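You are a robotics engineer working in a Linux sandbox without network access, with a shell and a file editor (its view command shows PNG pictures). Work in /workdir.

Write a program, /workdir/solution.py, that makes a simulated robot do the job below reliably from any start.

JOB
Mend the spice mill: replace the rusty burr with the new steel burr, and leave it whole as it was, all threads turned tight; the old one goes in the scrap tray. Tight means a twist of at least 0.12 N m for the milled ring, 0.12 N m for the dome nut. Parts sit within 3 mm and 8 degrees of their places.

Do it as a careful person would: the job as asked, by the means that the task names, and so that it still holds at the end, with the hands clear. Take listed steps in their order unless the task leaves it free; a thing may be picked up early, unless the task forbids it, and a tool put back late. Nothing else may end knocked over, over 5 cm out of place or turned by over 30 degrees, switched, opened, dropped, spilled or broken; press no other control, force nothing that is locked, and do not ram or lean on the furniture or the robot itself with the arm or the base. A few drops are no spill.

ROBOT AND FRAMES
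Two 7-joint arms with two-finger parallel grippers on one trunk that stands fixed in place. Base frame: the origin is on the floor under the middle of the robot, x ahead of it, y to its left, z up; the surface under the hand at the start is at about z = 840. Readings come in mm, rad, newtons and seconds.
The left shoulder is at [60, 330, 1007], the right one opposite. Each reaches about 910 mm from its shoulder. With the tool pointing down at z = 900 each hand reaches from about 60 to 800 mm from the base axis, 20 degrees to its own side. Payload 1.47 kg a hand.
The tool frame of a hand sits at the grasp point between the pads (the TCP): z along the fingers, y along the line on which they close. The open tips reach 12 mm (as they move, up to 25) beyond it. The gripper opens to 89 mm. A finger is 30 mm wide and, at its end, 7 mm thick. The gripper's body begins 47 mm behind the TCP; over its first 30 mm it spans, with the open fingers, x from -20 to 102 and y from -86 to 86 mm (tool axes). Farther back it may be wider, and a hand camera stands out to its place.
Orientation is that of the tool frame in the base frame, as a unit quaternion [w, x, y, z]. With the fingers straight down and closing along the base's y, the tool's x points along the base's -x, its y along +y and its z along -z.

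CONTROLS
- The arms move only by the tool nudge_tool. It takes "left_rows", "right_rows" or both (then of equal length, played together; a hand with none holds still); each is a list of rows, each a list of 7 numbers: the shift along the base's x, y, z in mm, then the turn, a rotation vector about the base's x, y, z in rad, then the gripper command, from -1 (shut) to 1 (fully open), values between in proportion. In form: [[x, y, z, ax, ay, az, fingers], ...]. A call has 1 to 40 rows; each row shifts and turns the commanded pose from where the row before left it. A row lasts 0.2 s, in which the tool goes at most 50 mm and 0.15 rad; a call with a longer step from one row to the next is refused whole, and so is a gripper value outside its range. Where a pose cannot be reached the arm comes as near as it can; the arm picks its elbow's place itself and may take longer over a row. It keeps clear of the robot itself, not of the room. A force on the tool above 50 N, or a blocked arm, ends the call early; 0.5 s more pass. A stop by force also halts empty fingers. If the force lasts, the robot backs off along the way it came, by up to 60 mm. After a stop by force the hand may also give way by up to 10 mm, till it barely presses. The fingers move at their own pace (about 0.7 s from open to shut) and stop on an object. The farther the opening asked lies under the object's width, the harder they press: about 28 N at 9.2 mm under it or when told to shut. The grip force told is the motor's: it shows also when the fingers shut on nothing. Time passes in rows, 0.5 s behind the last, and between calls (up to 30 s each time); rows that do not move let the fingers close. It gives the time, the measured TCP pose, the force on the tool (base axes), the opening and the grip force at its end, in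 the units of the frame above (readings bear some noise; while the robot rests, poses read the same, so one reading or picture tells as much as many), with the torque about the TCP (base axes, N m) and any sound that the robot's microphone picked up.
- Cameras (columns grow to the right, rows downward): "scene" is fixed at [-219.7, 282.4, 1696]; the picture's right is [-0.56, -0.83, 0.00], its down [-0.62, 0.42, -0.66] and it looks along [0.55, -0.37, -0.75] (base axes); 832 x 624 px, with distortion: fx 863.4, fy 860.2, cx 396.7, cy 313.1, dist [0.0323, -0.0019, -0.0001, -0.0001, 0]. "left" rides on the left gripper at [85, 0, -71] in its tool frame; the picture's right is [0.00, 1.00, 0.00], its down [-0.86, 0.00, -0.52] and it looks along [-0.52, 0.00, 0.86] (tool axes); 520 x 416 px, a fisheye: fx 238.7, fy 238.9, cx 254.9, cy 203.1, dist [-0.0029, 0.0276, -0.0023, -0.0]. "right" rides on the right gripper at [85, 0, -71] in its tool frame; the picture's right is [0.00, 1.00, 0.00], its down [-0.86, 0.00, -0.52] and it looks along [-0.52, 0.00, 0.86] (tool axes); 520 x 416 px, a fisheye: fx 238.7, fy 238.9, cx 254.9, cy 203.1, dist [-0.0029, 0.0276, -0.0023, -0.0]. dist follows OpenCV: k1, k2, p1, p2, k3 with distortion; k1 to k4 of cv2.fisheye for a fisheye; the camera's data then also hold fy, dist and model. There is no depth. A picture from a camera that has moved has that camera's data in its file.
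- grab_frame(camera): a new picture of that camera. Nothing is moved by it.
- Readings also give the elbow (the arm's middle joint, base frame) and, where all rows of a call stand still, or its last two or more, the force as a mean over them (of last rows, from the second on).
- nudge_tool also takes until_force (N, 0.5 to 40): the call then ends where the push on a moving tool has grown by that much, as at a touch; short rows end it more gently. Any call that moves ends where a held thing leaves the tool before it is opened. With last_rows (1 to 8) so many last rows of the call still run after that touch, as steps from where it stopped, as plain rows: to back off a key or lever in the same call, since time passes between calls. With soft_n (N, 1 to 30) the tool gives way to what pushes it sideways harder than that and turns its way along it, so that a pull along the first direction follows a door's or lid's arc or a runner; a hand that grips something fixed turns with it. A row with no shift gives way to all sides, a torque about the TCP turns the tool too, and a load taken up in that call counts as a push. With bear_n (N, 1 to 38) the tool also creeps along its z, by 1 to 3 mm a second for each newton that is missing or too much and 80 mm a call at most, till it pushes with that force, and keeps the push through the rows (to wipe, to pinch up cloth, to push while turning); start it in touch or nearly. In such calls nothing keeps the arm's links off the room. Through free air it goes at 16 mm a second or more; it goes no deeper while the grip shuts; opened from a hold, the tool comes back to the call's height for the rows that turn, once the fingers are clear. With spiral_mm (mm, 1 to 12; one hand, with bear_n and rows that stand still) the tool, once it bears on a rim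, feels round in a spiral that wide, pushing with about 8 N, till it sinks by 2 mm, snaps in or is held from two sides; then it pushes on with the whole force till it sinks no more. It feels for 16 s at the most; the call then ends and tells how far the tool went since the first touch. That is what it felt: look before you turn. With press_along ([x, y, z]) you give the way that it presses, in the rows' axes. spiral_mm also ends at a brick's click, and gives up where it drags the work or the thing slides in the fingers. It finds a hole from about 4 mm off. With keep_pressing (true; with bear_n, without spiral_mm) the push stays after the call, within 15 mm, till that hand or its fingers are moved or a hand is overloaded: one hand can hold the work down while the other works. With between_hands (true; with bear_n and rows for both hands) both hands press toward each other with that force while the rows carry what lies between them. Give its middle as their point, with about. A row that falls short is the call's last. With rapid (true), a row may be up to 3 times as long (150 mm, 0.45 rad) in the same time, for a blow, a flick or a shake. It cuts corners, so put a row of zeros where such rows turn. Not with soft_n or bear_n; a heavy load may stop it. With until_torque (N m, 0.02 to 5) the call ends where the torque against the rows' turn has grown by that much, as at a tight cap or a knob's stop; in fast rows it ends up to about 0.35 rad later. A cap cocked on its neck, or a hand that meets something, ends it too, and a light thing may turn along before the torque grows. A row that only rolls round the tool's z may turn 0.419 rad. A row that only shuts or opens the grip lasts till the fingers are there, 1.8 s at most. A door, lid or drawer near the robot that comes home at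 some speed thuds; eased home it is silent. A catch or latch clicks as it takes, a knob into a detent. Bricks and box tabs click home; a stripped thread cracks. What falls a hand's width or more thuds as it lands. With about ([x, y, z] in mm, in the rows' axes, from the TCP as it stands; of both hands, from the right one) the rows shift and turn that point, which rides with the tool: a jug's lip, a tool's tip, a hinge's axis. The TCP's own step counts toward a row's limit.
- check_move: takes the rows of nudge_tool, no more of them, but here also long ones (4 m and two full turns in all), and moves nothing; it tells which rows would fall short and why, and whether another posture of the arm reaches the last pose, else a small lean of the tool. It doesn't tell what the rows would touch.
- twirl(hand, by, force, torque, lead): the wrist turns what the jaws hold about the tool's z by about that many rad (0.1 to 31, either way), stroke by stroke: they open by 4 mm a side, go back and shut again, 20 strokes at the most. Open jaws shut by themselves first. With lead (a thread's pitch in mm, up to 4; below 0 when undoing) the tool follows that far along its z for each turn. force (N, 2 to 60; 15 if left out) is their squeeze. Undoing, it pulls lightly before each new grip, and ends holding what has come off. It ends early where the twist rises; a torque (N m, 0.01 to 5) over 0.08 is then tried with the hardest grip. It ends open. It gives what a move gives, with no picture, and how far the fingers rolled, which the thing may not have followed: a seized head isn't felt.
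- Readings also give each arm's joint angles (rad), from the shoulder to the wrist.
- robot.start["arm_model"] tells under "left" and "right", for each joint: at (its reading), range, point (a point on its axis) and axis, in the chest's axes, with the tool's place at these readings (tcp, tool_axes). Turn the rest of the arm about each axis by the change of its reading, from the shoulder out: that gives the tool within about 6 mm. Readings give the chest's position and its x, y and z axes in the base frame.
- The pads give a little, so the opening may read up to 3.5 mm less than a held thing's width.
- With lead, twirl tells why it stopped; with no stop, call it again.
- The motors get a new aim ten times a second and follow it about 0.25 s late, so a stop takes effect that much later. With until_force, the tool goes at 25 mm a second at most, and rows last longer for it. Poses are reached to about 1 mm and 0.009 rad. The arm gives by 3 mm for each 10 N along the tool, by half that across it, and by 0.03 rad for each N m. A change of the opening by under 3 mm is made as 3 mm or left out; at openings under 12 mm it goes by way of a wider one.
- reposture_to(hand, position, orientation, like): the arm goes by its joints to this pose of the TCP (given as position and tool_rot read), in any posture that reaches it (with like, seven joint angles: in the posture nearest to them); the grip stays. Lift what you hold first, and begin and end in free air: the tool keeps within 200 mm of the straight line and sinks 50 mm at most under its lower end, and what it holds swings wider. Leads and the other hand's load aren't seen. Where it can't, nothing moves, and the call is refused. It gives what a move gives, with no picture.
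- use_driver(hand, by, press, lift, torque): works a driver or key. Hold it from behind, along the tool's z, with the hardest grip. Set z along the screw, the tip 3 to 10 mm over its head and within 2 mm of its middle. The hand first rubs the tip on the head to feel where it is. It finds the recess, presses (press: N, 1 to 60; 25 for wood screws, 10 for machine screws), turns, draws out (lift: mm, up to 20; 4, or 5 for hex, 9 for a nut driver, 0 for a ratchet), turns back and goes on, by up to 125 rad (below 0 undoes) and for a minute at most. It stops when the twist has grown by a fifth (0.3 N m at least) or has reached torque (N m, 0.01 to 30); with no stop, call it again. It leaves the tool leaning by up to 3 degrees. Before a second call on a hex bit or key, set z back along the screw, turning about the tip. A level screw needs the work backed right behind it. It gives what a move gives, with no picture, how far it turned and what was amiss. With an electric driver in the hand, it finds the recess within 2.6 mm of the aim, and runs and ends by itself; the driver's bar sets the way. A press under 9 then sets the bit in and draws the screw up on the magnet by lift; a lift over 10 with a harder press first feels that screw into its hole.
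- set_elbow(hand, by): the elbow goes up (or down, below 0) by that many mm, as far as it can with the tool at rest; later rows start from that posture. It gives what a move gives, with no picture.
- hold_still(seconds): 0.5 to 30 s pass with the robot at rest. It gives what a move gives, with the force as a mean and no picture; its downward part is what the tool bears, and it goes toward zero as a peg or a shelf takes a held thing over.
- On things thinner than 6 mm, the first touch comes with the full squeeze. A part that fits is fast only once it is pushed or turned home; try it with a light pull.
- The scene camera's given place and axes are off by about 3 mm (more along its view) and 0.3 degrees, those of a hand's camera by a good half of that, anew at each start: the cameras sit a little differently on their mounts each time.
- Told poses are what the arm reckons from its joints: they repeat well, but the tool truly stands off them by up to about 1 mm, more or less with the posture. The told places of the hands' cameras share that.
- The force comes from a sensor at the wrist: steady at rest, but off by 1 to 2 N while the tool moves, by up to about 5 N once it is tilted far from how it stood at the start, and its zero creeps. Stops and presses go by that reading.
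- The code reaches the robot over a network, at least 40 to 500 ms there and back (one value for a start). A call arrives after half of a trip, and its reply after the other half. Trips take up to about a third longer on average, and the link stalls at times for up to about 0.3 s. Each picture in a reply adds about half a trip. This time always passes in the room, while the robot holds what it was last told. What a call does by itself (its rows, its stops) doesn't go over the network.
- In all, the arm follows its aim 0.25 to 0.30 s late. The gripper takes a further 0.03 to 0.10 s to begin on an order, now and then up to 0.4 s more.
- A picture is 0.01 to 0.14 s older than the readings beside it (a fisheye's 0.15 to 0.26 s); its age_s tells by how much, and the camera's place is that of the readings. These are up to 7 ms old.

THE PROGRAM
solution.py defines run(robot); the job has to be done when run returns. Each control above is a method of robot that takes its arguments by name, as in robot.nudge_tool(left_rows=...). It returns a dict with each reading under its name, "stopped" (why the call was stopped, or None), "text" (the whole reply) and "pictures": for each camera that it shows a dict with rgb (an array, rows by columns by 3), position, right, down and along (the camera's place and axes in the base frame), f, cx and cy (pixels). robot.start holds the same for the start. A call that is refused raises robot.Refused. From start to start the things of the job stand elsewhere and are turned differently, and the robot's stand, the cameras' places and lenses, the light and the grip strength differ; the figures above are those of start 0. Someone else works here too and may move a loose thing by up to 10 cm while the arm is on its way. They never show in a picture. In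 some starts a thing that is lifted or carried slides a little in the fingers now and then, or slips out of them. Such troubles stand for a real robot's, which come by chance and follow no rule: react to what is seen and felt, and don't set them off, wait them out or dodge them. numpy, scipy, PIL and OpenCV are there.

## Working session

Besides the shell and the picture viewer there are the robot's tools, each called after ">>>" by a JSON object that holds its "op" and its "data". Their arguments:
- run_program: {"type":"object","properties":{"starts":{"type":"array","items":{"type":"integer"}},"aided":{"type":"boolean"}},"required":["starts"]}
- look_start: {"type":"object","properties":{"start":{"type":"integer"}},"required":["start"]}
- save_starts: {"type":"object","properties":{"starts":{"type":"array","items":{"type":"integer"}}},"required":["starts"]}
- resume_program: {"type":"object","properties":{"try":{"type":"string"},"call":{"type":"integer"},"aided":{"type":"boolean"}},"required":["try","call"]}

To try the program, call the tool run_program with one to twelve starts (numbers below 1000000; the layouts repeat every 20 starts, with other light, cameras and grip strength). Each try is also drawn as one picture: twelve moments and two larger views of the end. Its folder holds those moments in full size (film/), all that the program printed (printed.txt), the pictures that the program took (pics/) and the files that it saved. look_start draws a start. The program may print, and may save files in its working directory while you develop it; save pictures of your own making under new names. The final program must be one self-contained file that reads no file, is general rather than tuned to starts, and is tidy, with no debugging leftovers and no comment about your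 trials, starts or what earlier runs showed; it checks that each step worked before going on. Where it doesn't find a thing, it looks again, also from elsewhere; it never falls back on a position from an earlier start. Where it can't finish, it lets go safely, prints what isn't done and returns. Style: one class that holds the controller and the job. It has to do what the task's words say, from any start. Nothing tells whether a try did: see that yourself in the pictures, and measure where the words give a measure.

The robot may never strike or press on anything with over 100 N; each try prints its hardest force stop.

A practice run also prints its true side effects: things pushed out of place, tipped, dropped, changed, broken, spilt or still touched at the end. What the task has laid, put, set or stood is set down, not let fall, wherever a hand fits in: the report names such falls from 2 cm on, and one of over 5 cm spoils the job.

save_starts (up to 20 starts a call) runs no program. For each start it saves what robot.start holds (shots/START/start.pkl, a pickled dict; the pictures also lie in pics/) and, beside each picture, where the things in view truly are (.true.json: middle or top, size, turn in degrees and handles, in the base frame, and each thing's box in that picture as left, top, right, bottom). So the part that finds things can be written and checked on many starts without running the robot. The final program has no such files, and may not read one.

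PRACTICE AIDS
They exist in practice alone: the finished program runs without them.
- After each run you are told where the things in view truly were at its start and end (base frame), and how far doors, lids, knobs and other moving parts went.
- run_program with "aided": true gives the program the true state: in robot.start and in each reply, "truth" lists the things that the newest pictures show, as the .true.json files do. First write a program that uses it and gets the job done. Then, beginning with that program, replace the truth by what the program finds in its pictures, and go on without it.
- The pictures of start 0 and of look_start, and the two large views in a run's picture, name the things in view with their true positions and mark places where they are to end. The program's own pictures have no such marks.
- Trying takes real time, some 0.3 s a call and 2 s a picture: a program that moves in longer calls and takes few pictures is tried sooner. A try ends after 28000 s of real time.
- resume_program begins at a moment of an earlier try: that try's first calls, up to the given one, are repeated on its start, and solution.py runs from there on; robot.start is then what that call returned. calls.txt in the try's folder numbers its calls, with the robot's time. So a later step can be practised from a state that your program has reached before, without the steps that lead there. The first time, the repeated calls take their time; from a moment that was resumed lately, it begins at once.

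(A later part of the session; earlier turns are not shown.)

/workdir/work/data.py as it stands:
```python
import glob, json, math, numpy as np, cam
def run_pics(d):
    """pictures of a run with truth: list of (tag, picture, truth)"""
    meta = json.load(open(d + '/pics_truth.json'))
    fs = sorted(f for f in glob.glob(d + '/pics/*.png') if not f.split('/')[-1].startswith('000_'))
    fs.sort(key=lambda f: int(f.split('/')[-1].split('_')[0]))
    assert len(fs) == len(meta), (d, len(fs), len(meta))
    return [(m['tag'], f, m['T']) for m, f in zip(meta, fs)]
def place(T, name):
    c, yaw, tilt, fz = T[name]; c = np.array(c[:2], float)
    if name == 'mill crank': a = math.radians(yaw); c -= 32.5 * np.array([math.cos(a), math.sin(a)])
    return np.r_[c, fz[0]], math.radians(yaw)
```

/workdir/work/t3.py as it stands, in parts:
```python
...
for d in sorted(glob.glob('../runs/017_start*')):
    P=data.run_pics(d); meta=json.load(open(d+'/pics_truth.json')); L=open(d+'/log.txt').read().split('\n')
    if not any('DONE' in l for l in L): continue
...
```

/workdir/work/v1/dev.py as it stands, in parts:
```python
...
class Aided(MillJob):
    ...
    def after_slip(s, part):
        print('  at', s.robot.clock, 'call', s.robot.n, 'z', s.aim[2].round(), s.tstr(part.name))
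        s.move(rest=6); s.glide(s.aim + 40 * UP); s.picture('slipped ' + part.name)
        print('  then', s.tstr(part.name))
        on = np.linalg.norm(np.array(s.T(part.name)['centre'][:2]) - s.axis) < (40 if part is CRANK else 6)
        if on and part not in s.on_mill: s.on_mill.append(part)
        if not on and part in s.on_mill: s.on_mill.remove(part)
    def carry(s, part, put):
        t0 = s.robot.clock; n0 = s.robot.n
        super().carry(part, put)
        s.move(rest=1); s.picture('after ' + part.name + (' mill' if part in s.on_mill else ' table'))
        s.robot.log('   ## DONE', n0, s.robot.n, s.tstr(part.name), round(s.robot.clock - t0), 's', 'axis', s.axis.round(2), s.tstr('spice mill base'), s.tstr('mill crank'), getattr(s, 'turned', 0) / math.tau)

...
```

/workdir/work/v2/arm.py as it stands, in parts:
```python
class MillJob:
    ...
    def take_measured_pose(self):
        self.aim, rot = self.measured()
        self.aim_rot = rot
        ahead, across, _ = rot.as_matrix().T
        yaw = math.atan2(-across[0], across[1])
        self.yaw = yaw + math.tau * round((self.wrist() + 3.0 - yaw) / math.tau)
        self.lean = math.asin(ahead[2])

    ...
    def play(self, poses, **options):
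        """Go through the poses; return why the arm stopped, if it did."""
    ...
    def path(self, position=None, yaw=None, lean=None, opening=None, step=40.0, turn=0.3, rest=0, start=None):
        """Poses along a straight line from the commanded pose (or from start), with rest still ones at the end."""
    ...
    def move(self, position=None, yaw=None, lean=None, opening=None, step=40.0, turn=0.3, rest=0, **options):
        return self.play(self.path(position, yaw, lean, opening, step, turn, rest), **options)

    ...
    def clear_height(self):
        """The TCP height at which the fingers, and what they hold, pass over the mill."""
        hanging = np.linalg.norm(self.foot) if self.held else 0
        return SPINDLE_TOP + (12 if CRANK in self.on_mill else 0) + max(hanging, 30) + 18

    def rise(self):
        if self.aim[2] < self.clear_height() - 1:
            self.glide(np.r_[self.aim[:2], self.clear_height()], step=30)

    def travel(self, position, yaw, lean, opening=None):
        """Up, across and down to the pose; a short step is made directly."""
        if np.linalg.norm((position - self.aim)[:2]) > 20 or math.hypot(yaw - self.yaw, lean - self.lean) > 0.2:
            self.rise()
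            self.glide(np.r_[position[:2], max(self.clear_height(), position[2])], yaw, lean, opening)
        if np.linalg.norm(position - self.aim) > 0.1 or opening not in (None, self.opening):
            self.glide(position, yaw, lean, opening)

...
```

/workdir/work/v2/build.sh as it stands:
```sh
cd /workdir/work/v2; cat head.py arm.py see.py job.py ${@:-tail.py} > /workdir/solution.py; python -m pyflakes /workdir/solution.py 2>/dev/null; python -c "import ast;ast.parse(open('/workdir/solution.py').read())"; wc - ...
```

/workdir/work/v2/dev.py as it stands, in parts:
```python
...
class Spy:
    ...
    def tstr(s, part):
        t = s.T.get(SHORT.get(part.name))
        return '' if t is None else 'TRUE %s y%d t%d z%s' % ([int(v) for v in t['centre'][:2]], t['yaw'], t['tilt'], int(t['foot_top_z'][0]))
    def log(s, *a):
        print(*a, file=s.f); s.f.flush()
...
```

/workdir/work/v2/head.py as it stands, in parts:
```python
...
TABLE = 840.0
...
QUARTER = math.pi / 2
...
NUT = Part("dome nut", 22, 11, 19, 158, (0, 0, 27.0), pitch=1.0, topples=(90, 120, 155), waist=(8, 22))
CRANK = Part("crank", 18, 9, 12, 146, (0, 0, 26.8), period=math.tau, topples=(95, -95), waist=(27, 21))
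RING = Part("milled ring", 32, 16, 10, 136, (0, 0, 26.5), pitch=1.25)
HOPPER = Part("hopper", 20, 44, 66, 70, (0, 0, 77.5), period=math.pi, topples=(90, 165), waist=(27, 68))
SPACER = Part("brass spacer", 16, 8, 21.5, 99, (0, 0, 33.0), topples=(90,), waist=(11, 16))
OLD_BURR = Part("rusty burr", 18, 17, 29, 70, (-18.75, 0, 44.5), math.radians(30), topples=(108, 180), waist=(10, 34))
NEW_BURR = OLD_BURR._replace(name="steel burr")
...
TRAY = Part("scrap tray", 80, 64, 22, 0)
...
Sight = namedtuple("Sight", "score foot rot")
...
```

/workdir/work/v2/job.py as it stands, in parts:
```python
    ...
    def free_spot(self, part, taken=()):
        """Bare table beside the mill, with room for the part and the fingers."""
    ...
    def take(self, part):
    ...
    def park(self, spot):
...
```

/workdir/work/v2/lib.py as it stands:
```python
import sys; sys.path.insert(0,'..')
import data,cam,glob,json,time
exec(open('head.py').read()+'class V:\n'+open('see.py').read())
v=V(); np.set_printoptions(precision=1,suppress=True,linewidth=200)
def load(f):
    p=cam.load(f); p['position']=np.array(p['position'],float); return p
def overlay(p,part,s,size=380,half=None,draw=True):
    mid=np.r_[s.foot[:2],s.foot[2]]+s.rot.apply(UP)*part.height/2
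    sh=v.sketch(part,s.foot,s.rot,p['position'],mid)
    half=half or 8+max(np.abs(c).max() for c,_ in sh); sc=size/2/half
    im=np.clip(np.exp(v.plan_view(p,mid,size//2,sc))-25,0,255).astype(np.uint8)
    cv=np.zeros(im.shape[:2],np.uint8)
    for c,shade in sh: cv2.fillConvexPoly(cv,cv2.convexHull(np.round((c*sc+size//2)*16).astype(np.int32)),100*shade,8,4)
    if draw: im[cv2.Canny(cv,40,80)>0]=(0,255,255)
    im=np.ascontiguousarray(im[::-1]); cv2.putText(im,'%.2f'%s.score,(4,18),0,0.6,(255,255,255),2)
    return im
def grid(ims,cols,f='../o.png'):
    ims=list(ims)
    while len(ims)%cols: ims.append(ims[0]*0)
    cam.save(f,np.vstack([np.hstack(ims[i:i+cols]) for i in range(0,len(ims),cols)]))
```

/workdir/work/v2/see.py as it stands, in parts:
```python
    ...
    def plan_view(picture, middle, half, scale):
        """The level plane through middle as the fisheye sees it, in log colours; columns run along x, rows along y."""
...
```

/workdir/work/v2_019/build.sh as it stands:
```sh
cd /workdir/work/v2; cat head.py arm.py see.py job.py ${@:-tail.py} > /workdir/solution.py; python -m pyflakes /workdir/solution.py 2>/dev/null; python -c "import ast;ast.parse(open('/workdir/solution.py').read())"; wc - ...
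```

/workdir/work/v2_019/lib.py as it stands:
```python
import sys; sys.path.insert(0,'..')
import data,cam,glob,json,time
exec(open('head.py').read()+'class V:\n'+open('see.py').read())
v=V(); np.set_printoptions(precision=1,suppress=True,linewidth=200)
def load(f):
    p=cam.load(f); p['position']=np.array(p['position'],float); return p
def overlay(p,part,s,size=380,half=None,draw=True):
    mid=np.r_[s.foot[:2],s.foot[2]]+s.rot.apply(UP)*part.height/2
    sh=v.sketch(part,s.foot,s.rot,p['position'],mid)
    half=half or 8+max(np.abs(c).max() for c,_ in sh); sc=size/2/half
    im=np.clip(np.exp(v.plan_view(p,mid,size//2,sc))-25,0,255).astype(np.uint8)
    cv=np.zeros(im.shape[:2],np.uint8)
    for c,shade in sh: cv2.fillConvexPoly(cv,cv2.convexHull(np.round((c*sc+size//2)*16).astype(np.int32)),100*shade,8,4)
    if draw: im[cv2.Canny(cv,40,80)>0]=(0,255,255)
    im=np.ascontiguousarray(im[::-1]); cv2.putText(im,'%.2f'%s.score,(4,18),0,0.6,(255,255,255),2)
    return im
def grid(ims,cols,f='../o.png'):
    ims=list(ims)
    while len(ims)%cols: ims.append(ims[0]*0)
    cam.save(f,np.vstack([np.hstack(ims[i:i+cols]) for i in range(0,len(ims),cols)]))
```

```bash
cd /workdir/work/v2; cat > e2.py <<'EOF'

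def run(robot):
    spy = Spy(robot); job = MillJob(spy)
    job.axis = job.axis_seen = np.array([370., -79.9]); job.camera_shift = np.array([0.5, 1.2, 0]); job.on_mill = {}
    job.headings = {HOPPER: QUARTER, CRANK: -QUARTER}
    for p, x, y, h in ((NUT, 359, 199, 0), (CRANK, 250, 250, -90), (RING, 441, 210, 0), (HOPPER, 370, 310, 90), (SPACER, 260, 329, 0), (OLD_BURR, 421, 90, 0), (NEW_BURR, 303, 122, 0), (TRAY, 420, 90, 90)):
        job.loose[p] = Sight(1, np.array([x, y, TABLE]), Rotation.from_euler('z', h, degrees=True))
    rng = np.random.default_rng(SEED)
    def slip(part):
        job.rise()
        land = job.free_spot(part)[:2]
        a = rng.uniform(0, math.tau); d = np.array([math.cos(a), math.sin(a)])
        job.travel(np.r_[land - 130 * d, job.clear_height()], job.yaw, job.lean)
        poses = job.path(np.r_[land + 30 * d, job.aim[2]])
        poses = [(p, y, l, 0 if i < 1 else part.width + 5) for i, (p, y, l, o) in enumerate(poses)]
        job.held = None; job.play(poses); job.held = part
        job.after_slip()
        print('\n', part.name, spy.n, spy.tstr(part), end=' ')
    for part in SEQ:
        try:
            job.take(part); slip(part)
            t = spy.clock
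            job.carry(part, lambda: job.park(job.free_spot(part)))
            print('->', spy.tstr(part), int(spy.clock - t), end='')
        except Exception as e:
            print('FAIL', repr(e), spy.tstr(part), end=''); spy.log(traceback.format_exc()); job.held = None; job.move(opening=80, rest=2); job.rise()
EOF
echo "SEED=1; SEQ=[NUT,SPACER,NEW_BURR,CRANK,HOPPER,NUT,SPACER,NEW_BURR,CRANK,HOPPER]" > e2p.py; sh build.sh dev.py e2.py e2p.py
```

```text
952 /workdir/solution.py
```

>>> {"op": "resume_program", "data": {"try": "020_start25", "call": 222, "aided": true}}

```text
start 25: the program crashed; ended at 1133 s after 836 calls; force stops 0; side effects: sm burr was dropped, not set down; sm hopper was dropped, not set down; sm crank was dropped, not set down; picture: runs/023_start25/film.png
truly, at the start (base frame, mm): new steel burr middle [303.0, 122.0, 854.0], turned -179.0 degrees; brass spacer middle [370.0, -80.0, 950.0], turned -90.0 degrees; mill hopper middle [370.0, -80.0, 943.0], turned -90.0 degrees; mill crank middle [370.0, -113.0, 1002.0], turned -90.0 degrees; milled ring middle [370.0, -80.0, 981.0], turned -90.0 degrees; dome nut middle [370.0, -80.0, 1007.0], turned -90.0 degrees; rusty burr middle [370.0, -80.0, 924.0], turned -90.0 degrees; scrap top [420.0, 90.0, 844.0], turned -90.0 degrees; spice mill base middle [370.0, -80.0, 923.0], turned -90.0 degrees; scrap tray middle [420.0, 90.0, 851.0], turned -90.0 degrees; walnut middle [602.0, 52.0, 857.0], turned -166.0 degrees; spice mill leaflet middle [313.0, -372.0, 840.0], turned -89.0 degrees; walnut middle [630.0, 103.0, 857.0], turned 86.0 degrees; nut bowl middle [630.0, 70.0, 859.0], turned 90.0 degrees; walnut middle [645.0, 61.0, 859.0], turned -31.0 degrees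; orange half middle [600.0, 335.0, 871.0], turned 90.0 degrees
truly, at the end (base frame, mm): new steel burr middle [259.0, 149.0, 853.0], turned -173.0 degrees; brass spacer middle [369.0, 203.0, 848.0], turned 43.0 degrees; mill hopper middle [443.0, 272.0, 873.0], turned -91.0 degrees; mill crank middle [251.0, 286.0, 848.0], turned 90.0 degrees; milled ring middle [441.0, 210.0, 845.0], turned 72.0 degrees; dome nut middle [341.0, 197.0, 849.0], turned -114.0 degrees; rusty burr middle [421.0, 90.0, 858.0], turned -90.0 degrees; scrap top [420.0, 90.0, 844.0], turned -90.0 degrees; scrap tray middle [420.0, 90.0, 851.0], turned -90.0 degrees; spice mill base middle [370.0, -80.0, 923.0], turned -90.0 degrees; spice mill leaflet middle [313.0, -372.0, 840.0], turned -89.0 degrees
840 119
 crank 194 TRUE [221, 240] y90 t162 z819 -> TRUE [251, 286] y90 t162 z819 48FAIL RuntimeError('there is no room for the hopper') TRUE [460, 271] y-89 t0 z1025
 dome nut 302 TRUE [239, 204] y-113 t156 z835 -> TRUE [341, 197] y-114 t156 z835 34
 brass spacer 420 TRUE [369, 203] y43 t90 z837 FAIL RuntimeError('the brass spacer is not to be seen') TRUE [369, 203] y43 t90 z837
 steel burr 676 TRUE [326, 84] y-56 t107 z827 FAIL RuntimeError('the arm is hindered on its way') TRUE [259, 149] y-173 t107 z827Traceback (most recent call last):
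  File "solution.py", line 948, in run
    job.carry(part, lambda: job.park(job.free_spot(part)))
    ~~~~~~~~~^^^^^^^^^^^^^^^^^^^^^^^^^^^^^^^^^^^^^^^^^^^^^
  File "solution.py", line 908, in wrap
    try: r = fn(s, *a, **k)
             ~~^^^^^^^^^^^^
  File "solution.py", line 812, in carry
    self.take(part)
    ~~~~~~~~~^^^^^^
  File "solution.py", line 705, in take
    self.stand_up(part, sight)
    ~~~~~~~~~~~~~^^^^^^^^^^^^^
  File "solution.py", line 908, in wrap
    try: r = fn(s, *a, **k)
             ~~^^^^^^^^^^^^
  File "solution.py", line 688, in stand_up
    self.travel(tcp + (2 * part.radius + 6) * UP, yaw, lean, opening)
    ~~~~~~~~~~~^^^^^^^^^^^^^^^^^^^^^^^^^^^^^^^^^^^^^^^^^^^^^^^^^^^^^^
  File "solution.py", line 193, in travel
    self.glide(position, yaw, lean, opening)
    ~~~~~~~~~~^^^^^^^^^^^^^^^^^^^^^^^^^^^^^^
  File "solution.py", line 176, in glide
    raise RuntimeError("the arm is hindered on its way")
RuntimeError: the arm is hindered on its way

During handling of the above exception, another exception occurred:

Traceback (most recent call last):
  File "solution.py", line 951, in run
    print('FAIL', repr(e), spy.tstr(part), end=''); spy.log(traceback.format_exc()); job.held = None; job.move(opening=80, rest=2); job.rise()
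                                                                                                                                    ~~~~~~~~^^
  File "solution.py", line 185, in rise
    self.glide(np.r_[self.aim[:2], self.clear_height()], step=30)
    ~~~~~~~~~~^^^^^^^^^^^^^^^^^^^^^^^^^^^^^^^^^^^^^^^^^^^^^^^^^^^
  File "solution.py", line 176, in glide
    raise RuntimeError("the arm is hindered on its way")
RuntimeError: the arm is hindered on its way
```

```bash
cd /workdir/runs/023_start25; head -12 printed.txt | cut -c1-220; grep -E "## (stand_up|inspect|after_slip|grip|set_down)|RAISED" log.txt | sed 's/axis \[[^]]*\]//' | cut -c1-190
```

```text
FAIL Refused('1.0022522522522523 is not a number from -1 to 1') TRUE [359, 199] y2 t0 z840
 brass spacer 23 TRUE [372, 299] y82 t90 z839 FAIL RuntimeError('the brass spacer lies where the hand cannot take it') TRUE [372, 299] y82 t90 z839
 steel burr 74 TRUE [252, 103] y122 t107 z827 -> TRUE [300, 119] y-67 t0 z840 119
 crank 194 TRUE [221, 240] y90 t162 z819 -> TRUE [251, 286] y90 t162 z819 48FAIL RuntimeError('there is no room for the hopper') TRUE [460, 271] y-89 t0 z1025
 dome nut 302 TRUE [239, 204] y-113 t156 z835 -> TRUE [341, 197] y-114 t156 z835 34
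 brass spacer 420 TRUE [369, 203] y43 t90 z837 FAIL RuntimeError('the brass spacer is not to be seen') TRUE [369, 203] y43 t90 z837
 steel burr 676 TRUE [326, 84] y-56 t107 z827 FAIL RuntimeError('the arm is hindered on its way') TRUE [259, 149] y-173 t107 z827Traceback (most recent call last):
  File "solution.py", line 948, in run
    job.carry(part, lambda: job.park(job.free_spot(part)))
    ~~~~~~~~~^^^^^^^^^^^^^^^^^^^^^^^^^^^^^^^^^^^^^^^^^^^^^
  File "solution.py", line 908, in wrap
    try: r = fn(s, *a, **k)
   ## stance RAISED Refused('1.0022522522522523 is not a number from -1 to 1')
   ## inspect RAISED Refused('1.0022522522522523 is not a number from -1 to 1')
   ## locate RAISED Refused('1.0022522522522523 is not a number from -1 to 1')
   ## inspect brass spacer [260. 329.] True -> S(0.77 [260.7 328.4 840. ] h0.0 t0)  TRUE [260, 329] y-90 t0 z840 
   ## grip brass spacer S(0.77 [260.7 328.4 840. ] h0.0 t0) [1.57] -> True  TRUE [261, 329] y-90 t0 z840 
   ## after_slip -> None  TRUE [370, -80] y-90 t0 z840 
   ## inspect brass spacer [229.7 317.6] False -> None  TRUE [372, 299] y82 t90 z839 
   ## inspect brass spacer [390.5 322.6] False -> S(0.55 [361.  326.  850.7] h116.2 t97)  TRUE [372, 299] y82 t90 z839 
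   ## stand_up RAISED RuntimeError('the brass spacer lies where the hand cannot take it')
   ## carry RAISED RuntimeError('the brass spacer lies where the hand cannot take it')
   ## inspect steel burr [303. 122.] True -> S(0.71 [303.3 121.9 840. ] h0.0 t0)  TRUE [303, 122] y-179 t0 z840 
   ## grip steel burr S(0.71 [303.3 121.9 840. ] h0.0 t0) [1.57] -> True  TRUE [303, 122] y-179 t0 z840 
   ## after_slip -> None  TRUE [370, -80] y-90 t0 z840 
   ## inspect steel burr [329.2 104.8] False -> None  TRUE [252, 103] y122 t107 z827 
   ## inspect steel burr [252.6 103.8] False -> S(0.68 [265.  108.3 857.5] h-66.0 t108)  TRUE [252, 103] y122 t107 z827 
   ## set_down [250.  330.1 840. ] 1.57 0 -> True  TRUE [370, -80] y-90 t0 z840 
   ## stand_up steel burr S(0.68 [265.  108.3 857.5] h-66.0 t108) -> None  TRUE [251, 320] y7 t107 z827 
   ## inspect steel burr [251.1 330.5] False -> S(0.61 [250.6 305.8 857.2] h-179.3 t105)  TRUE [251, 320] y7 t107 z827 
   ## set_down [290.  120.1 840. ] 3.93 1.01 -> True  TRUE [370, -80] y-90 t0 z840 
   ## stand_up steel burr S(0.61 [250.6 305.8 857.2] h-179.3 t105) -> None  TRUE [280, 113] y-67 t0 z840 
   ## inspect steel burr [289.2 121.7] False -> S(0.71 [280.1 112.8 840. ] h0.0 t0)  TRUE [280, 113] y-67 t0 z840 
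   ## grip steel burr S(0.71 [280.1 112.8 840. ] h0.0 t0) [1.57] -> True  TRUE [279, 113] y-67 t0 z840 
   ## set_down [300.  120.1 840. ] 1.57 0.52 -> True  TRUE [370, -80] y-90 t0 z840 
   ## inspect crank [250. 250.] True -> S(0.77 [249.6 249.4 840. ] h-89.5 t0)  TRUE [250, 218] y-90 t0 z840 
   ## grip crank S(0.77 [249.6 249.4 840. ] h-89.5 t0) [1.58] -> True  TRUE [250, 218] y-90 t0 z840 
   ## after_slip -> None  TRUE [370, -80] y-90 t0 z840 
   ## inspect crank [268.5 275.1] False -> None  TRUE [221, 240] y90 t162 z819 
   ## inspect crank [220.8 206.6] False -> S(0.59 [220.  205.3 840. ] h89.5 t0)  TRUE [221, 240] y90 t162 z819 
   ## grip crank S(0.59 [220.  205.3 840. ] h89.5 t0) [1.56] -> True  TRUE [221, 240] y89 t162 z820 
   ## set_down [250.  250.1 840. ] 1.57 0.00 -> True  TRUE [370, -80] y-90 t0 z840 
   ## inspect hopper [370. 310.] True -> S(0.88 [370.2 309.6 840. ] h89.5 t0)  TRUE [370, 310] y-90 t0 z840 
   ## grip hopper S(0.88 [370.2 309.6 840. ] h89.5 t0) [1.56] -> True  TRUE [370, 310] y-90 t0 z840 
   ## free_spot RAISED RuntimeError('there is no room for the hopper')
   ## inspect dome nut [359. 199.] True -> S(0.79 [359.1 199.1 840. ] h0.0 t0)  TRUE [359, 199] y2 t0 z840 
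   ## grip dome nut S(0.79 [359.1 199.1 840. ] h0.0 t0) [1.57] -> True  TRUE [359, 199] y2 t0 z840 
   ## after_slip -> None  TRUE [370, -80] y-90 t0 z840 
   ## inspect dome nut [367.9 190.2] False -> None  TRUE [239, 204] y-113 t156 z835 
   ## inspect dome nut [236.3 206. ] False -> S(0.76 [237.3 207.2 840. ] h0.0 t0)  TRUE [239, 204] y-113 t156 z835 
   ## grip dome nut S(0.76 [237.3 207.2 840. ] h0.0 t0) [1.57] -> True  TRUE [238, 204] y-113 t155 z835 
   ## set_down [340.  200.1 840. ] 1.57 0.00 -> True  TRUE [370, -80] y-90 t0 z840 
   ## inspect brass spacer [370.6 330.7] False -> S(0.70 [360.8 299.8 848. ] h83.8 t90)  TRUE [372, 299] y82 t90 z839 
   ## stand_up brass spacer S(0.70 [360.8 299.8 848. ] h83.8 t90) -> None  TRUE [372, 299] y82 t90 z839 
   ## inspect brass spacer [371.5 298.7] False -> S(0.71 [360.7 300.1 848. ] h83.8 t90)  TRUE [372, 299] y82 t90 z839 
   ## set_down [250.  180.1 840. ] 4.19 1.01 -> True  TRUE [370, -80] y-90 t0 z840 
   ## stand_up brass spacer S(0.71 [360.7 300.1 848. ] h83.8 t90) -> None  TRUE [246, 169] y76 t0 z840 
   ## inspect brass spacer [251.3 180.1] False -> S(0.77 [245.9 168.5 840. ] h0.0 t0)  TRUE [246, 169] y76 t0 z840 
   ## grip brass spacer S(0.77 [245.9 168.5 840. ] h0.0 t0) [1.57] -> True  TRUE [246, 169] y76 t0 z840 
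   ## after_slip -> None  TRUE [370, -80] y-90 t0 z840 
   ## inspect brass spacer [327.8 297.1] False -> None  TRUE [369, 203] y43 t90 z837 
   ## inspect brass spacer [459.2 281.4] False -> None  TRUE [369, 203] y43 t90 z837 
   ## inspect brass spacer [444.7 311.3] False -> None  TRUE [369, 203] y43 t90 z837 
   ## inspect brass spacer [ 425.5 -243.6] False -> None  TRUE [369, 203] y43 t90 z837 
   ## inspect brass spacer [ 428.6 -285.1] False -> None  TRUE [369, 203] y43 t90 z837 
   ## inspect brass spacer [391.   62.8] False -> None  TRUE [369, 203] y43 t90 z837 
   ## inspect brass spacer [ 207.1 -355.4] False -> None  TRUE [369, 203] y43 t90 z837 
   ## inspect brass spacer [ 426.3 -285.4] False -> None  TRUE [369, 203] y43 t90 z837 
   ## inspect brass spacer [456.3  59.7] False -> None  TRUE [369, 203] y43 t90 z837 
   ## inspect brass spacer [456.2 316.8] False -> None  TRUE [369, 203] y43 t90 z837 
   ## inspect brass spacer [251.8 316.5] False -> None  TRUE [369, 203] y43 t90 z837 
   ## inspect brass spacer [632.2  57.1] False -> None  TRUE [369, 203] y43 t90 z837 
   ## inspect brass spacer [625.2 442.7] False -> None  TRUE [369, 203] y43 t90 z837 
   ## inspect brass spacer [441.  286.8] False -> None  TRUE [369, 203] y43 t90 z837 
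   ## locate RAISED RuntimeError('the brass spacer is not to be seen')
   ## carry RAISED RuntimeError('the brass spacer is not to be seen')
   ## inspect steel burr [299.4 118.7] True -> S(0.71 [299.4 118.9 840. ] h0.0 t0)  TRUE [300, 119] y-67 t0 z840 
   ## grip steel burr S(0.71 [299.4 118.9 840. ] h0.0 t0) [1.57] -> True  TRUE [299, 119] y-67 t0 z840 
   ## after_slip -> None  TRUE [370, -80] y-90 t0 z840 
   ## inspect steel burr [272.6 127.8] False -> None  TRUE [326, 84] y-56 t107 z827 
   ## inspect steel burr [439.5 322.1] False -> None  TRUE [326, 84] y-56 t107 z827 
   ## inspect steel burr [325.4  84.7] False -> None  TRUE [326, 84] y-56 t107 z827 
   ## inspect steel burr [ 275.1 -352.4] False -> None  TRUE [326, 84] y-56 t107 z827 
   ## inspect steel burr [ 357.1 -348.5] False -> None  TRUE [326, 84] y-56 t107 z827 
   ## inspect steel burr [435.4 195. ] False -> None  TRUE [326, 84] y-56 t107 z827 
   ## inspect steel burr [325.6  84.6] False -> None  TRUE [326, 84] y-56 t107 z827 
   ## inspect steel burr [320.   92.8] False -> S(0.59 [338.7  89.6 857.5] h-63.7 t108)  TRUE [326, 84] y-56 t107 z827 
   ## set_down [260.  160.1 840. ] 1.57 0 -> True  TRUE [370, -80] y-90 t0 z840 
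   ## stand_up steel burr S(0.59 [338.7  89.6 857.5] h-63.7 t108) -> None  TRUE [259, 149] y-173 t107 z827 
   ## inspect steel burr [259.1 159.5] False -> S(0.62 [259.  134.6 857.2] h180.0 t105)  TRUE [259, 149] y-173 t107 z827 
   ## stand_up RAISED RuntimeError('the arm is hindered on its way')
   ## carry RAISED RuntimeError('the arm is hindered on its way')
```

```bash
cd /workdir/work/v2; cat > t8.py <<'EOF'
from lib import *
R=data.run_pics('/workdir/runs/'+sys.argv[1]) if 0 else None
import os
def pics(d):
    meta=json.load(open(d+'/pics_truth.json'))
    fs=sorted(glob.glob(d+'/pics/*_left.png'),key=lambda f:int(f.split('/')[-1].split('_')[0]))
    return list(zip(meta,fs[-len(meta):]))
NAMES={'dome nut':NUT,'mill crank':CRANK,'brass spacer':SPACER,'new steel burr':NEW_BURR,'mill hopper':HOPPER,'milled ring':RING}
def cases(d):
    out=[]
    for m,f in pics(d):
        if not m['tag'].startswith('inspect'): continue
        p=load(f); along=np.array(p['along']); right=np.array(p['right']); down=np.array(p['down'])
        x=-0.857*down-0.515*along; z=-0.515*down+0.857*along; tcp=p['position']-85*x+71*z
        for n,part in NAMES.items():
            if n in m['T'] and np.linalg.norm(np.array(m['T'][n][0][:2])-tcp[:2])<(45 if part is CRANK else 15): out.append((part,p,m['T'][n],tcp,m['n']))
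    return out
if __name__=='__main__':
    C=[c for c in cases('/workdir/runs/023_start25') if c[2][2]>20 or c[0] in (NUT,)]
    ims=[]
    for part,p,T,tcp,n in C:
        print(part.name,n,T,tcp)
        h=50 if part is CRANK else 28
        im=np.clip(np.exp(v.plan_view(p,np.array(T[0]),120,120/h))-25,0,255).astype(np.uint8)[::-1].copy()
        cv2.putText(im,'%d t%d z%d'%(n,T[2],tcp[2]),(4,16),0,0.5,(255,255,255),1); ims.append(im)
    grid(ims,6)
EOF
python t8.py
```

```text
steel burr 88 [[252.0, 103.0, 853.0], 122.0, 107, [827.0, 878.0]] [253.9 104.7 998.4]
steel burr 92 [[252.0, 103.0, 853.0], 122.0, 107, [827.0, 878.0]] [253.1 104.  933.6]
steel burr 115 [[251.0, 320.0, 853.0], 7.0, 107, [827.0, 878.0]] [250.3 331.8 998.6]
steel burr 119 [[251.0, 320.0, 853.0], 7.0, 107, [827.0, 878.0]] [249.6 322.1 933.8]
crank 207 [[221.0, 240.0, 848.0], 90.0, 162, [819.0, 877.0]] [220.2 208.8 981.7]
crank 211 [[221.0, 240.0, 848.0], 90.0, 162, [819.0, 877.0]] [219.  206.1 916.6]
brass spacer 235 [[372.0, 299.0, 848.0], 82.0, 90, [839.0, 857.0]] [369.  310.9 969.9]
dome nut 285 [[359.0, 199.0, 850.0], 2.0, 0, [840.0, 859.0]] [358.5 200.3 923.2]
dome nut 315 [[239.0, 204.0, 849.0], -113.0, 156, [835.0, 864.0]] [235.4 207.6 989.2]
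dome nut 319 [[239.0, 204.0, 850.0], -113.0, 156, [835.0, 864.0]] [236.4 208.  924.2]
brass spacer 348 [[372.0, 299.0, 848.0], 82.0, 90, [839.0, 857.0]] [370.7 300.5 925.7]
brass spacer 364 [[372.0, 299.0, 848.0], 82.0, 90, [839.0, 857.0]] [371.6 299.6 991.2]
brass spacer 368 [[372.0, 299.0, 848.0], 82.0, 90, [839.0, 857.0]] [371.1 300.6 926.4]
crank 623 [[251.0, 286.0, 848.0], 90.0, 162, [819.0, 877.0]] [250.8 317.1 990.1]
steel burr 696 [[326.0, 84.0, 853.0], -56.0, 107, [827.0, 878.0]] [323.7  85.  997.8]
steel burr 784 [[326.0, 84.0, 853.0], -56.0, 107, [827.0, 878.0]] [324.4  85.4 997.7]
steel burr 794 [[326.0, 84.0, 853.0], -56.0, 107, [827.0, 878.0]] [319.   93.4 998. ]
steel burr 798 [[326.0, 84.0, 853.0], -56.0, 107, [827.0, 878.0]] [324.4  85.1 932.8]
steel burr 821 [[259.0, 149.0, 853.0], -173.0, 107, [827.0, 878.0]] [258.5 161.2 998. ]
steel burr 825 [[259.0, 149.0, 853.0], -173.0, 107, [827.0, 878.0]] [258.7 151.  933.1]
```

View /workdir/work/o.png

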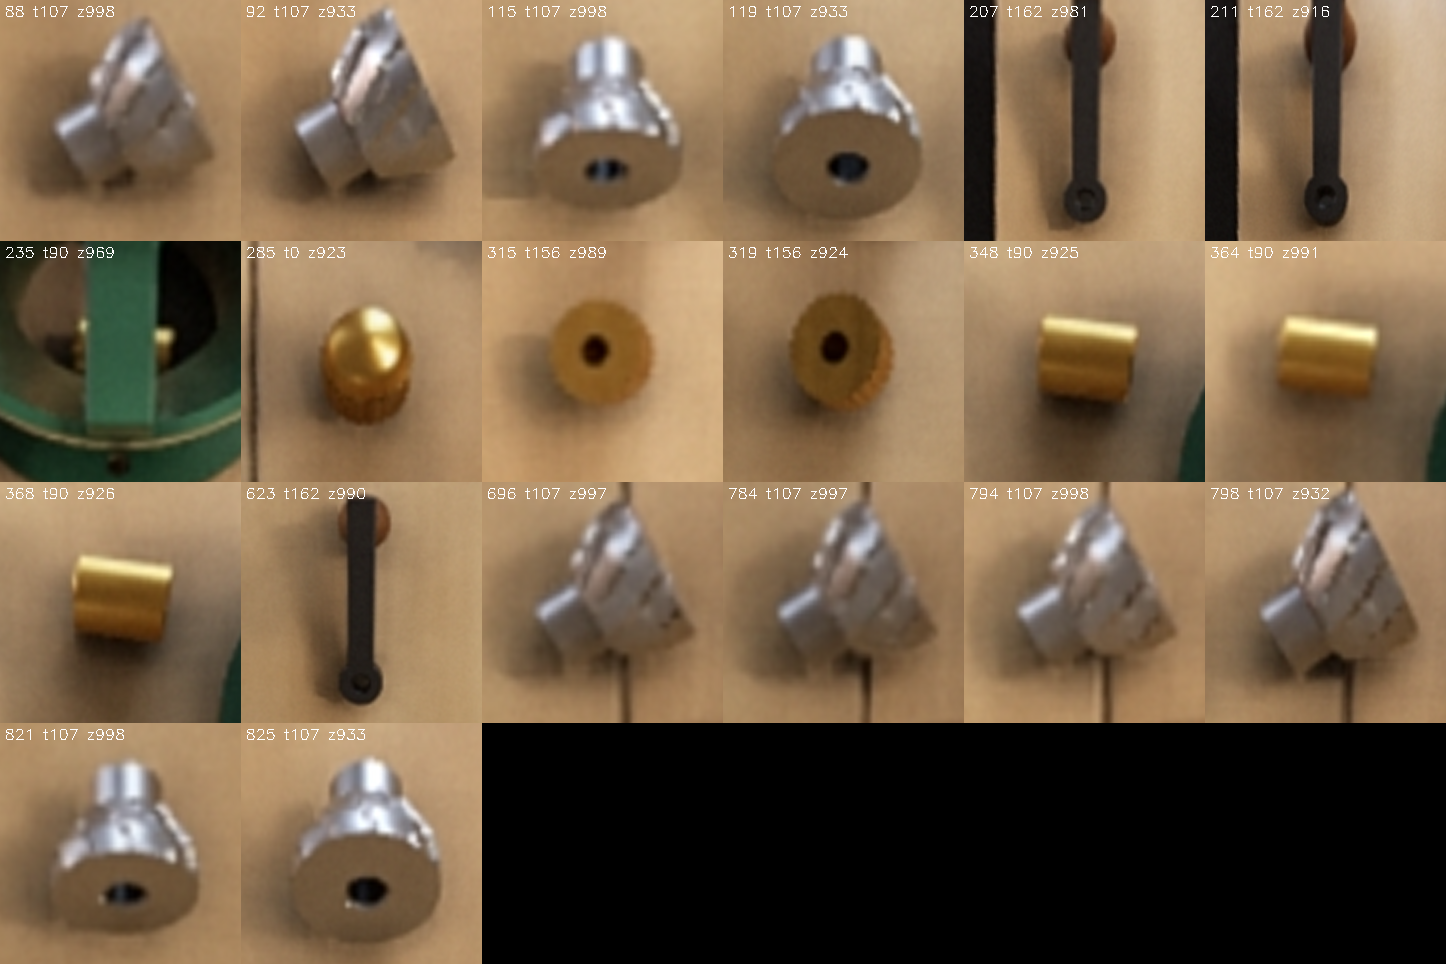

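```bash
cd /workdir/runs/023_start25; grep -v "^  File\|^    \(self\|job\|try\|~\|raise\)" log.txt | grep -B22 -m1 "stand_up RAISED RuntimeError('the arm" | cut -c1-250; grep -B16 -m1 "## stand_up brass spacer" log.txt | cut -c1-170
```

```text
816 1109.4 release<set_down p 259.1 145.1 868.3 F -0.6 0.4 -0.3 tz 0.0 w 43.6 q 2.79 -1.59 
817 1110.5 set_down<stand_up p 259.2 146.0 908.4 F -0.4 0.2 -0.8 tz 0.0 w 43.6 q 2.78 -1.58 
   ## set_down [260.  160.1 840. ] 1.57 0 -> True axis [370.  -79.9] TRUE [370, -80] y-90 t0 z840 
   ## stand_up steel burr S(0.59 [338.7  89.6 857.5] h-63.7 t108) -> None axis [370.  -79.9] TRUE [259, 149] y-173 t107 z827 
   ## stance steel burr [259.1 159.5 840. ] [0 0 159] -> 1.57 axis [370.  -79.9] TRUE [259, 149] y-173 t107 z827 
819 1111.9 travel<inspect p 259.0 160.6 999.0 F -0.4 0.2 -1.1 tz 0.0 w 88.9 q 2.73 -1.59 
820 1112.9 inspect<find p 258.9 160.4 998.6 F -0.5 0.0 -0.8 tz 0.0 w 88.9 q 2.73 -1.59 
821 1112.9 PIC 86 inspect<find<locate
   ## stance steel burr [259.2 149.  840. ] [0 0 94] -> 1.57 axis [370.  -79.9] TRUE [259, 149] y-173 t107 z827 
823 1114.5 travel<inspect p 259.0 149.9 933.8 F -0.2 0.5 -0.5 tz 0.0 w 88.9 q 2.77 -1.58 
824 1115.6 inspect<find p 259.0 149.9 934.0 F -0.4 0.4 -0.5 tz 0.01 w 88.9 q 2.77 -1.58 
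825 1115.6 PIC 87 inspect<find<locate
   ## inspect steel burr [259.1 159.5] False -> S(0.62 [259.  134.6 857.2] h180.0 t105) axis [370.  -79.9] TRUE [259, 149] y-173 t107 z827 
   ## locate steel burr -> S(0.62 [259.  134.6 857.2] h180.0 t105) axis [370.  -79.9] TRUE [259, 149] y-173 t107 z827 
827 1117.9 rise<travel p 258.4 150.3 1054.7 F -0.4 0.1 -0.3 tz 0.0 w 88.9 q 2.7 -1.56 
828 1120.3 travel<overviews p 369.5 249.7 1140.0 F -0.6 0.5 -0.5 tz 0.0 w 88.9 q 2.47 -1.71 
829 1122.1 overviews<free_spot p 370.0 251.1 1140.2 F -0.6 0.4 -0.5 tz 0.0 w 88.9 q 2.47 -1.72 
830 1122.1 PIC 88 overviews<free_spot<stand_up
   ## free_spot steel burr -> [360.  370.1 840. ] axis [370.  -79.9] TRUE [259, 149] y-173 t107 z827 
   ## stance steel burr [259.  150.4 868.6] [0 0 0] -> 4.71 axis [370.  -79.9] TRUE [259, 149] y-173 t107 z827 
832 1128.2 travel<stand_up p 259.5 150.1 1056.4 F -0.4 -0.1 -0.3 tz 0.03 w 49.9 q 2.01 1.06 
833 1129.3 travel<stand_up p 259.2 150.5 997.5 F -0.6 0.3 -0.7 tz 0.04 w 49.9 q 2.05 1.05 left hand out of reach, approached as far as the arm can: row 2 (row 2: the arm would meet the robot's body; short by 15.0 mm and 0.0 rad)
   ## stand_up RAISED RuntimeError('the arm is hindered on its way')
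345 786.9 travel<inspect p 371.3 299.2 1054.9 F -0.7 0.3 0.1 tz -0.01 w 88.4 q 2.21 -2.0 
346 788.3 travel<inspect p 371.1 299.1 925.9 F 0.0 0.0 0.2 tz 0.0 w 88.4 q 2.24 -2.03 
347 789.4 inspect<find p 370.9 299.5 926.4 F -0.2 0.5 0.0 tz 0.0 w 88.4 q 2.25 -2.03 
348 789.4 PIC 45 inspect<find<locate
   ## inspect brass spacer [370.6 330.7] False -> S(0.70 [360.8 299.8 848. ] h83.8 t90) axis [370.  -79.9] TRUE [372, 299] y82 t90 z839 
   ## locate brass spacer -> S(0.70 [360.8 299.8 848. ] h83.8 t90) axis [370.  -79.9] TRUE [372, 299] y82 t90 z839 
350 791.6 rise<travel p 371.0 299.9 1055.4 F -0.5 1.2 -0.5 tz 0.0 w 88.4 q 2.22 -2.0 
351 792.9 travel<overviews p 369.7 250.8 1140.4 F 0.0 0.5 -0.3 tz -0.01 w 88.4 q 2.2 -1.87 
352 793.9 overviews<free_spot p 369.7 250.4 1140.2 F -0.1 0.6 -0.3 tz 0.0 w 88.4 q 2.2 -1.87 
353 793.9 PIC 46 overviews<free_spot<stand_up
   ## free_spot brass spacer -> [270.  190.1 840. ] axis [370.  -79.9] TRUE [372, 299] y82 t90 z839 
   ## stance brass spacer [380.6 297.7 868.6] [0 0 0] -> 3.03 axis [370.  -79.9] TRUE [372, 299] y82 t90 z839 
355 797.2 travel<stand_up p 381.2 297.8 1055.3 F -0.4 0.3 -0.4 tz 0.0 w 31.9 q 1.7 -0.75 
356 798.8 travel<stand_up p 380.5 297.2 890.9 F -0.3 0.7 -0.5 tz 0.01 w 31.9 q 1.74 -0.8 
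357 800.0 stand_up<take p 380.1 297.9 887.2 F 0.0 0.8 -0.5 tz 0.01 w 31.9 q 1.74 -0.8 stopped in row 3: FORCE
358 801.1 stand_up<take p 380.3 297.9 887.3 F 0.3 0.7 -0.6 tz 0.01 w 31.9 q 1.74 -0.8 
   ## stand_up brass spacer S(0.70 [360.8 299.8 848. ] h83.8 t90) -> None axis [370.  -79.9] TRUE [372, 299] y82 t90 z839 
```

```bash
cd /workdir/work/v2; cat > e3.py <<'EOF'

def run(robot):
    job = MillJob(robot); job.on_mill = {}; job.opening = 88
    def pr(t): print(t, round(job.state['clock']), np.round(job.state['left_joint angles'], 2), job.state['left_elbow'], job.state['left_position'])
    pr('s'); job.travel(np.array([260., 150, 934]), QUARTER, 0); pr('near')
    job.travel(np.array([250., 330, 934]), QUARTER, 0); pr('near2')
    job.travel(np.array([370., 250, 1140]), QUARTER, 0); pr('up')
    r = robot.set_elbow(hand='left', by=150); job.state.update(r); pr('elb'); print(r['text'].split('\n')[-1][:200])
    job.take_measured_pose()
    job.travel(np.array([250., 330, 934]), QUARTER, 0); pr('near2')
    job.travel(np.array([370., 250, 1140]), QUARTER, 0); pr('up')
    x, y, z, w = job.aim_rot.as_quat()
    r = robot.reposture_to(hand='left', position=list(map(float, job.aim)), orientation=[w, x, y, z], like=[1.185, -0.398, -0.457, 1.682, -0.176, 1.813, -0.8]); job.state.update(r); pr('rep')
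    job.take_measured_pose()
    for x, y in ((330, 250), (300, 330), (260, 150)):
        job.travel(np.array([x, y, 880.+60]), QUARTER, 0); pr('at')
    job.rise(); job.travel(np.array([370., -80, 1077]), QUARTER, 0); pr('mill')
    r = robot.set_elbow(hand='left', by=150); job.state.update(r); pr('elb')
EOF
sh build.sh e3.py; for s in 12 18 24; do awk '$1 ~ /^[0-9]+$/ && / q /{for(i=1;i<=NF;i++) if($i=="q" && NR%14==0) printf "%s ",$(i+1)}' /workdir/runs/020_start$s/log.txt; echo; done
```

```text
875 /workdir/solution.py
0.97 1.07 0.76 1.0 0.95 1.1 1.06 1.18 1.54 1.6 2.24 1.82 1.46 1.45 2.99 1.61 2.98 1.68 2.92 1.72 2.96 2.89 2.87 1.78 2.92 2.12 2.94 2.9 2.88 
0.43 1.12 0.63 0.55 0.8 0.59 0.62 0.48 0.38 1.01 0.95 0.74 0.62 0.65 1.15 0.86 0.72 0.91 1.23 1.03 0.74 0.72 0.84 0.64 
1.54 2.09 1.59 2.7 1.63 2.0 1.46 1.64 2.07 2.63 2.11 2.48 2.12 2.73 2.37 2.38 2.63 2.77 2.74 2.23 1.91 1.94 2.1 1.8 2.02 2.67 1.92 1.92 1.91 2.04 
```

>>> {"op": "resume_program", "data": {"try": "020_start25", "call": 222}}

```text
start 25: the program ran to its end; ended at 440 s after 25 calls; force stops 0; side effects: none; picture: runs/024_start25/film.png
truly, at the start (base frame, mm): new steel burr middle [303.0, 122.0, 854.0], turned -179.0 degrees; brass spacer middle [370.0, -80.0, 950.0], turned -90.0 degrees; mill hopper middle [370.0, -80.0, 943.0], turned -90.0 degrees; mill crank middle [370.0, -113.0, 1002.0], turned -90.0 degrees; milled ring middle [370.0, -80.0, 981.0], turned -90.0 degrees; dome nut middle [370.0, -80.0, 1007.0], turned -90.0 degrees; rusty burr middle [370.0, -80.0, 924.0], turned -90.0 degrees; scrap top [420.0, 90.0, 844.0], turned -90.0 degrees; spice mill base middle [370.0, -80.0, 923.0], turned -90.0 degrees; scrap tray middle [420.0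, 90.0, 851.0], turned -90.0 degrees; walnut middle [602.0, 52.0, 857.0], turned -166.0 degrees; spice mill leaflet middle [313.0, -372.0, 840.0], turned -89.0 degrees; walnut middle [630.0, 103.0, 857.0], turned 86.0 degrees; nut bowl middle [630.0, 70.0, 859.0], turned 90.0 degrees; walnut middle [645.0, 61.0, 859.0], turned -31.0 degrees; orange half middle [600.0, 335.0, 871.0], turned 90.0 degrees
truly, at the end (base frame, mm): new steel burr middle [303.0, 122.0, 854.0], turned -179.0 degrees; mill hopper middle [370.0, 310.0, 873.0], turned -90.0 degrees; mill crank middle [250.0, 218.0, 856.0], turned -90.0 degrees; milled ring middle [441.0, 210.0, 845.0], turned 72.0 degrees; dome nut middle [359.0, 199.0, 850.0], turned 2.0 degrees; rusty burr middle [421.0, 90.0, 858.0], turned -90.0 degrees; scrap top [420.0, 90.0, 844.0], turned -90.0 degrees; spice mill base middle [370.0, -80.0, 923.0], turned -90.0 degrees; scrap tray middle [420.0, 90.0, 851.0], turned -90.0 degrees; walnut middle [602.0, 52.0, 857.0], turned -166.0 degrees; nut bowl middle [630.0, 70.0, 859.0], turned 90.0 degrees; walnut middle [645.0, 61.0, 859.0], turned -31.0 degrees; spice mill leaflet middle [313.0, -372.0, 840.0], turned -89.0 degrees; walnut middle [630.0, 103.0, 857.0], turned 86.0 degrees; dry crust middle [746.0, -166.0, 855.0], turned -58.0 degrees
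s 399 [ 2.09  0.88 -1.82  2.16  0.87  1.37 -1.65] [-4.9, 116.0, 1203.1] [420.0, 90.5, 938.0]
near 403 [ 2.65  1.29 -2.22  2.65  0.87  1.6  -1.68] [-159.9, 164.1, 1120.0] [260.6, 150.4, 933.5]
near2 408 [ 2.5   1.25 -2.64  2.88  0.48  1.48 -2.09] [-135.1, 150.9, 1144.1] [249.7, 330.0, 933.6]
up 412 [ 2.28  0.73 -2.48  1.98  0.43  1.76 -1.82] [-23.1, 184.1, 1252.9] [371.0, 249.9, 1140.1]
elb 413 [ 2.74  0.57 -2.71  2.    0.23  1.66 -1.58] [-40.2, 263.9, 1279.9] [370.5, 250.3, 1139.5]
chest axes: [[1.0, 0.0, 0.0], [0.0, 1.0, -0.0001], [0.0, 0.0001, 1.0]]
near2 416 [ 2.5   1.25 -2.63  2.88  0.48  1.48 -2.09] [-134.9, 151.1, 1143.0] [249.9, 329.8, 934.4]
up 419 [ 2.27  0.74 -2.47  1.97  0.44  1.77 -1.83] [-21.9, 181.1, 1251.0] [370.2, 249.0, 1141.1]
rep 422 [ 1.15 -0.65 -0.56  2.   -0.34  1.71 -0.93] [28.0, 470.8, 1267.0] [369.4, 249.8, 1140.7]
at 425 [ 1.05 -0.82 -0.67  2.66 -0.5   1.23 -0.84] [-4.0, 508.0, 1237.1] [330.6, 250.5, 939.5]
at 429 [ 0.9  -1.12 -0.72  2.74 -0.63  1.44 -0.94] [-67.1, 544.0, 1169.9] [300.6, 330.0, 939.8]
at 435 [ 1.12 -0.74 -0.35  2.71 -0.25  1.16 -0.62] [5.2, 484.1, 1256.0] [260.8, 151.0, 939.9]
mill 439 [ 1.19  0.13 -0.3   1.57  0.04  1.44 -0.68] [107.0, 254.1, 1290.9] [370.7, -79.2, 1077.7]
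elb 440 [ 1.19  0.13 -0.3   1.57  0.04  1.44 -0.68] [107.0, 254.1, 1290.9] [370.6, -79.2, 1077.6]
```

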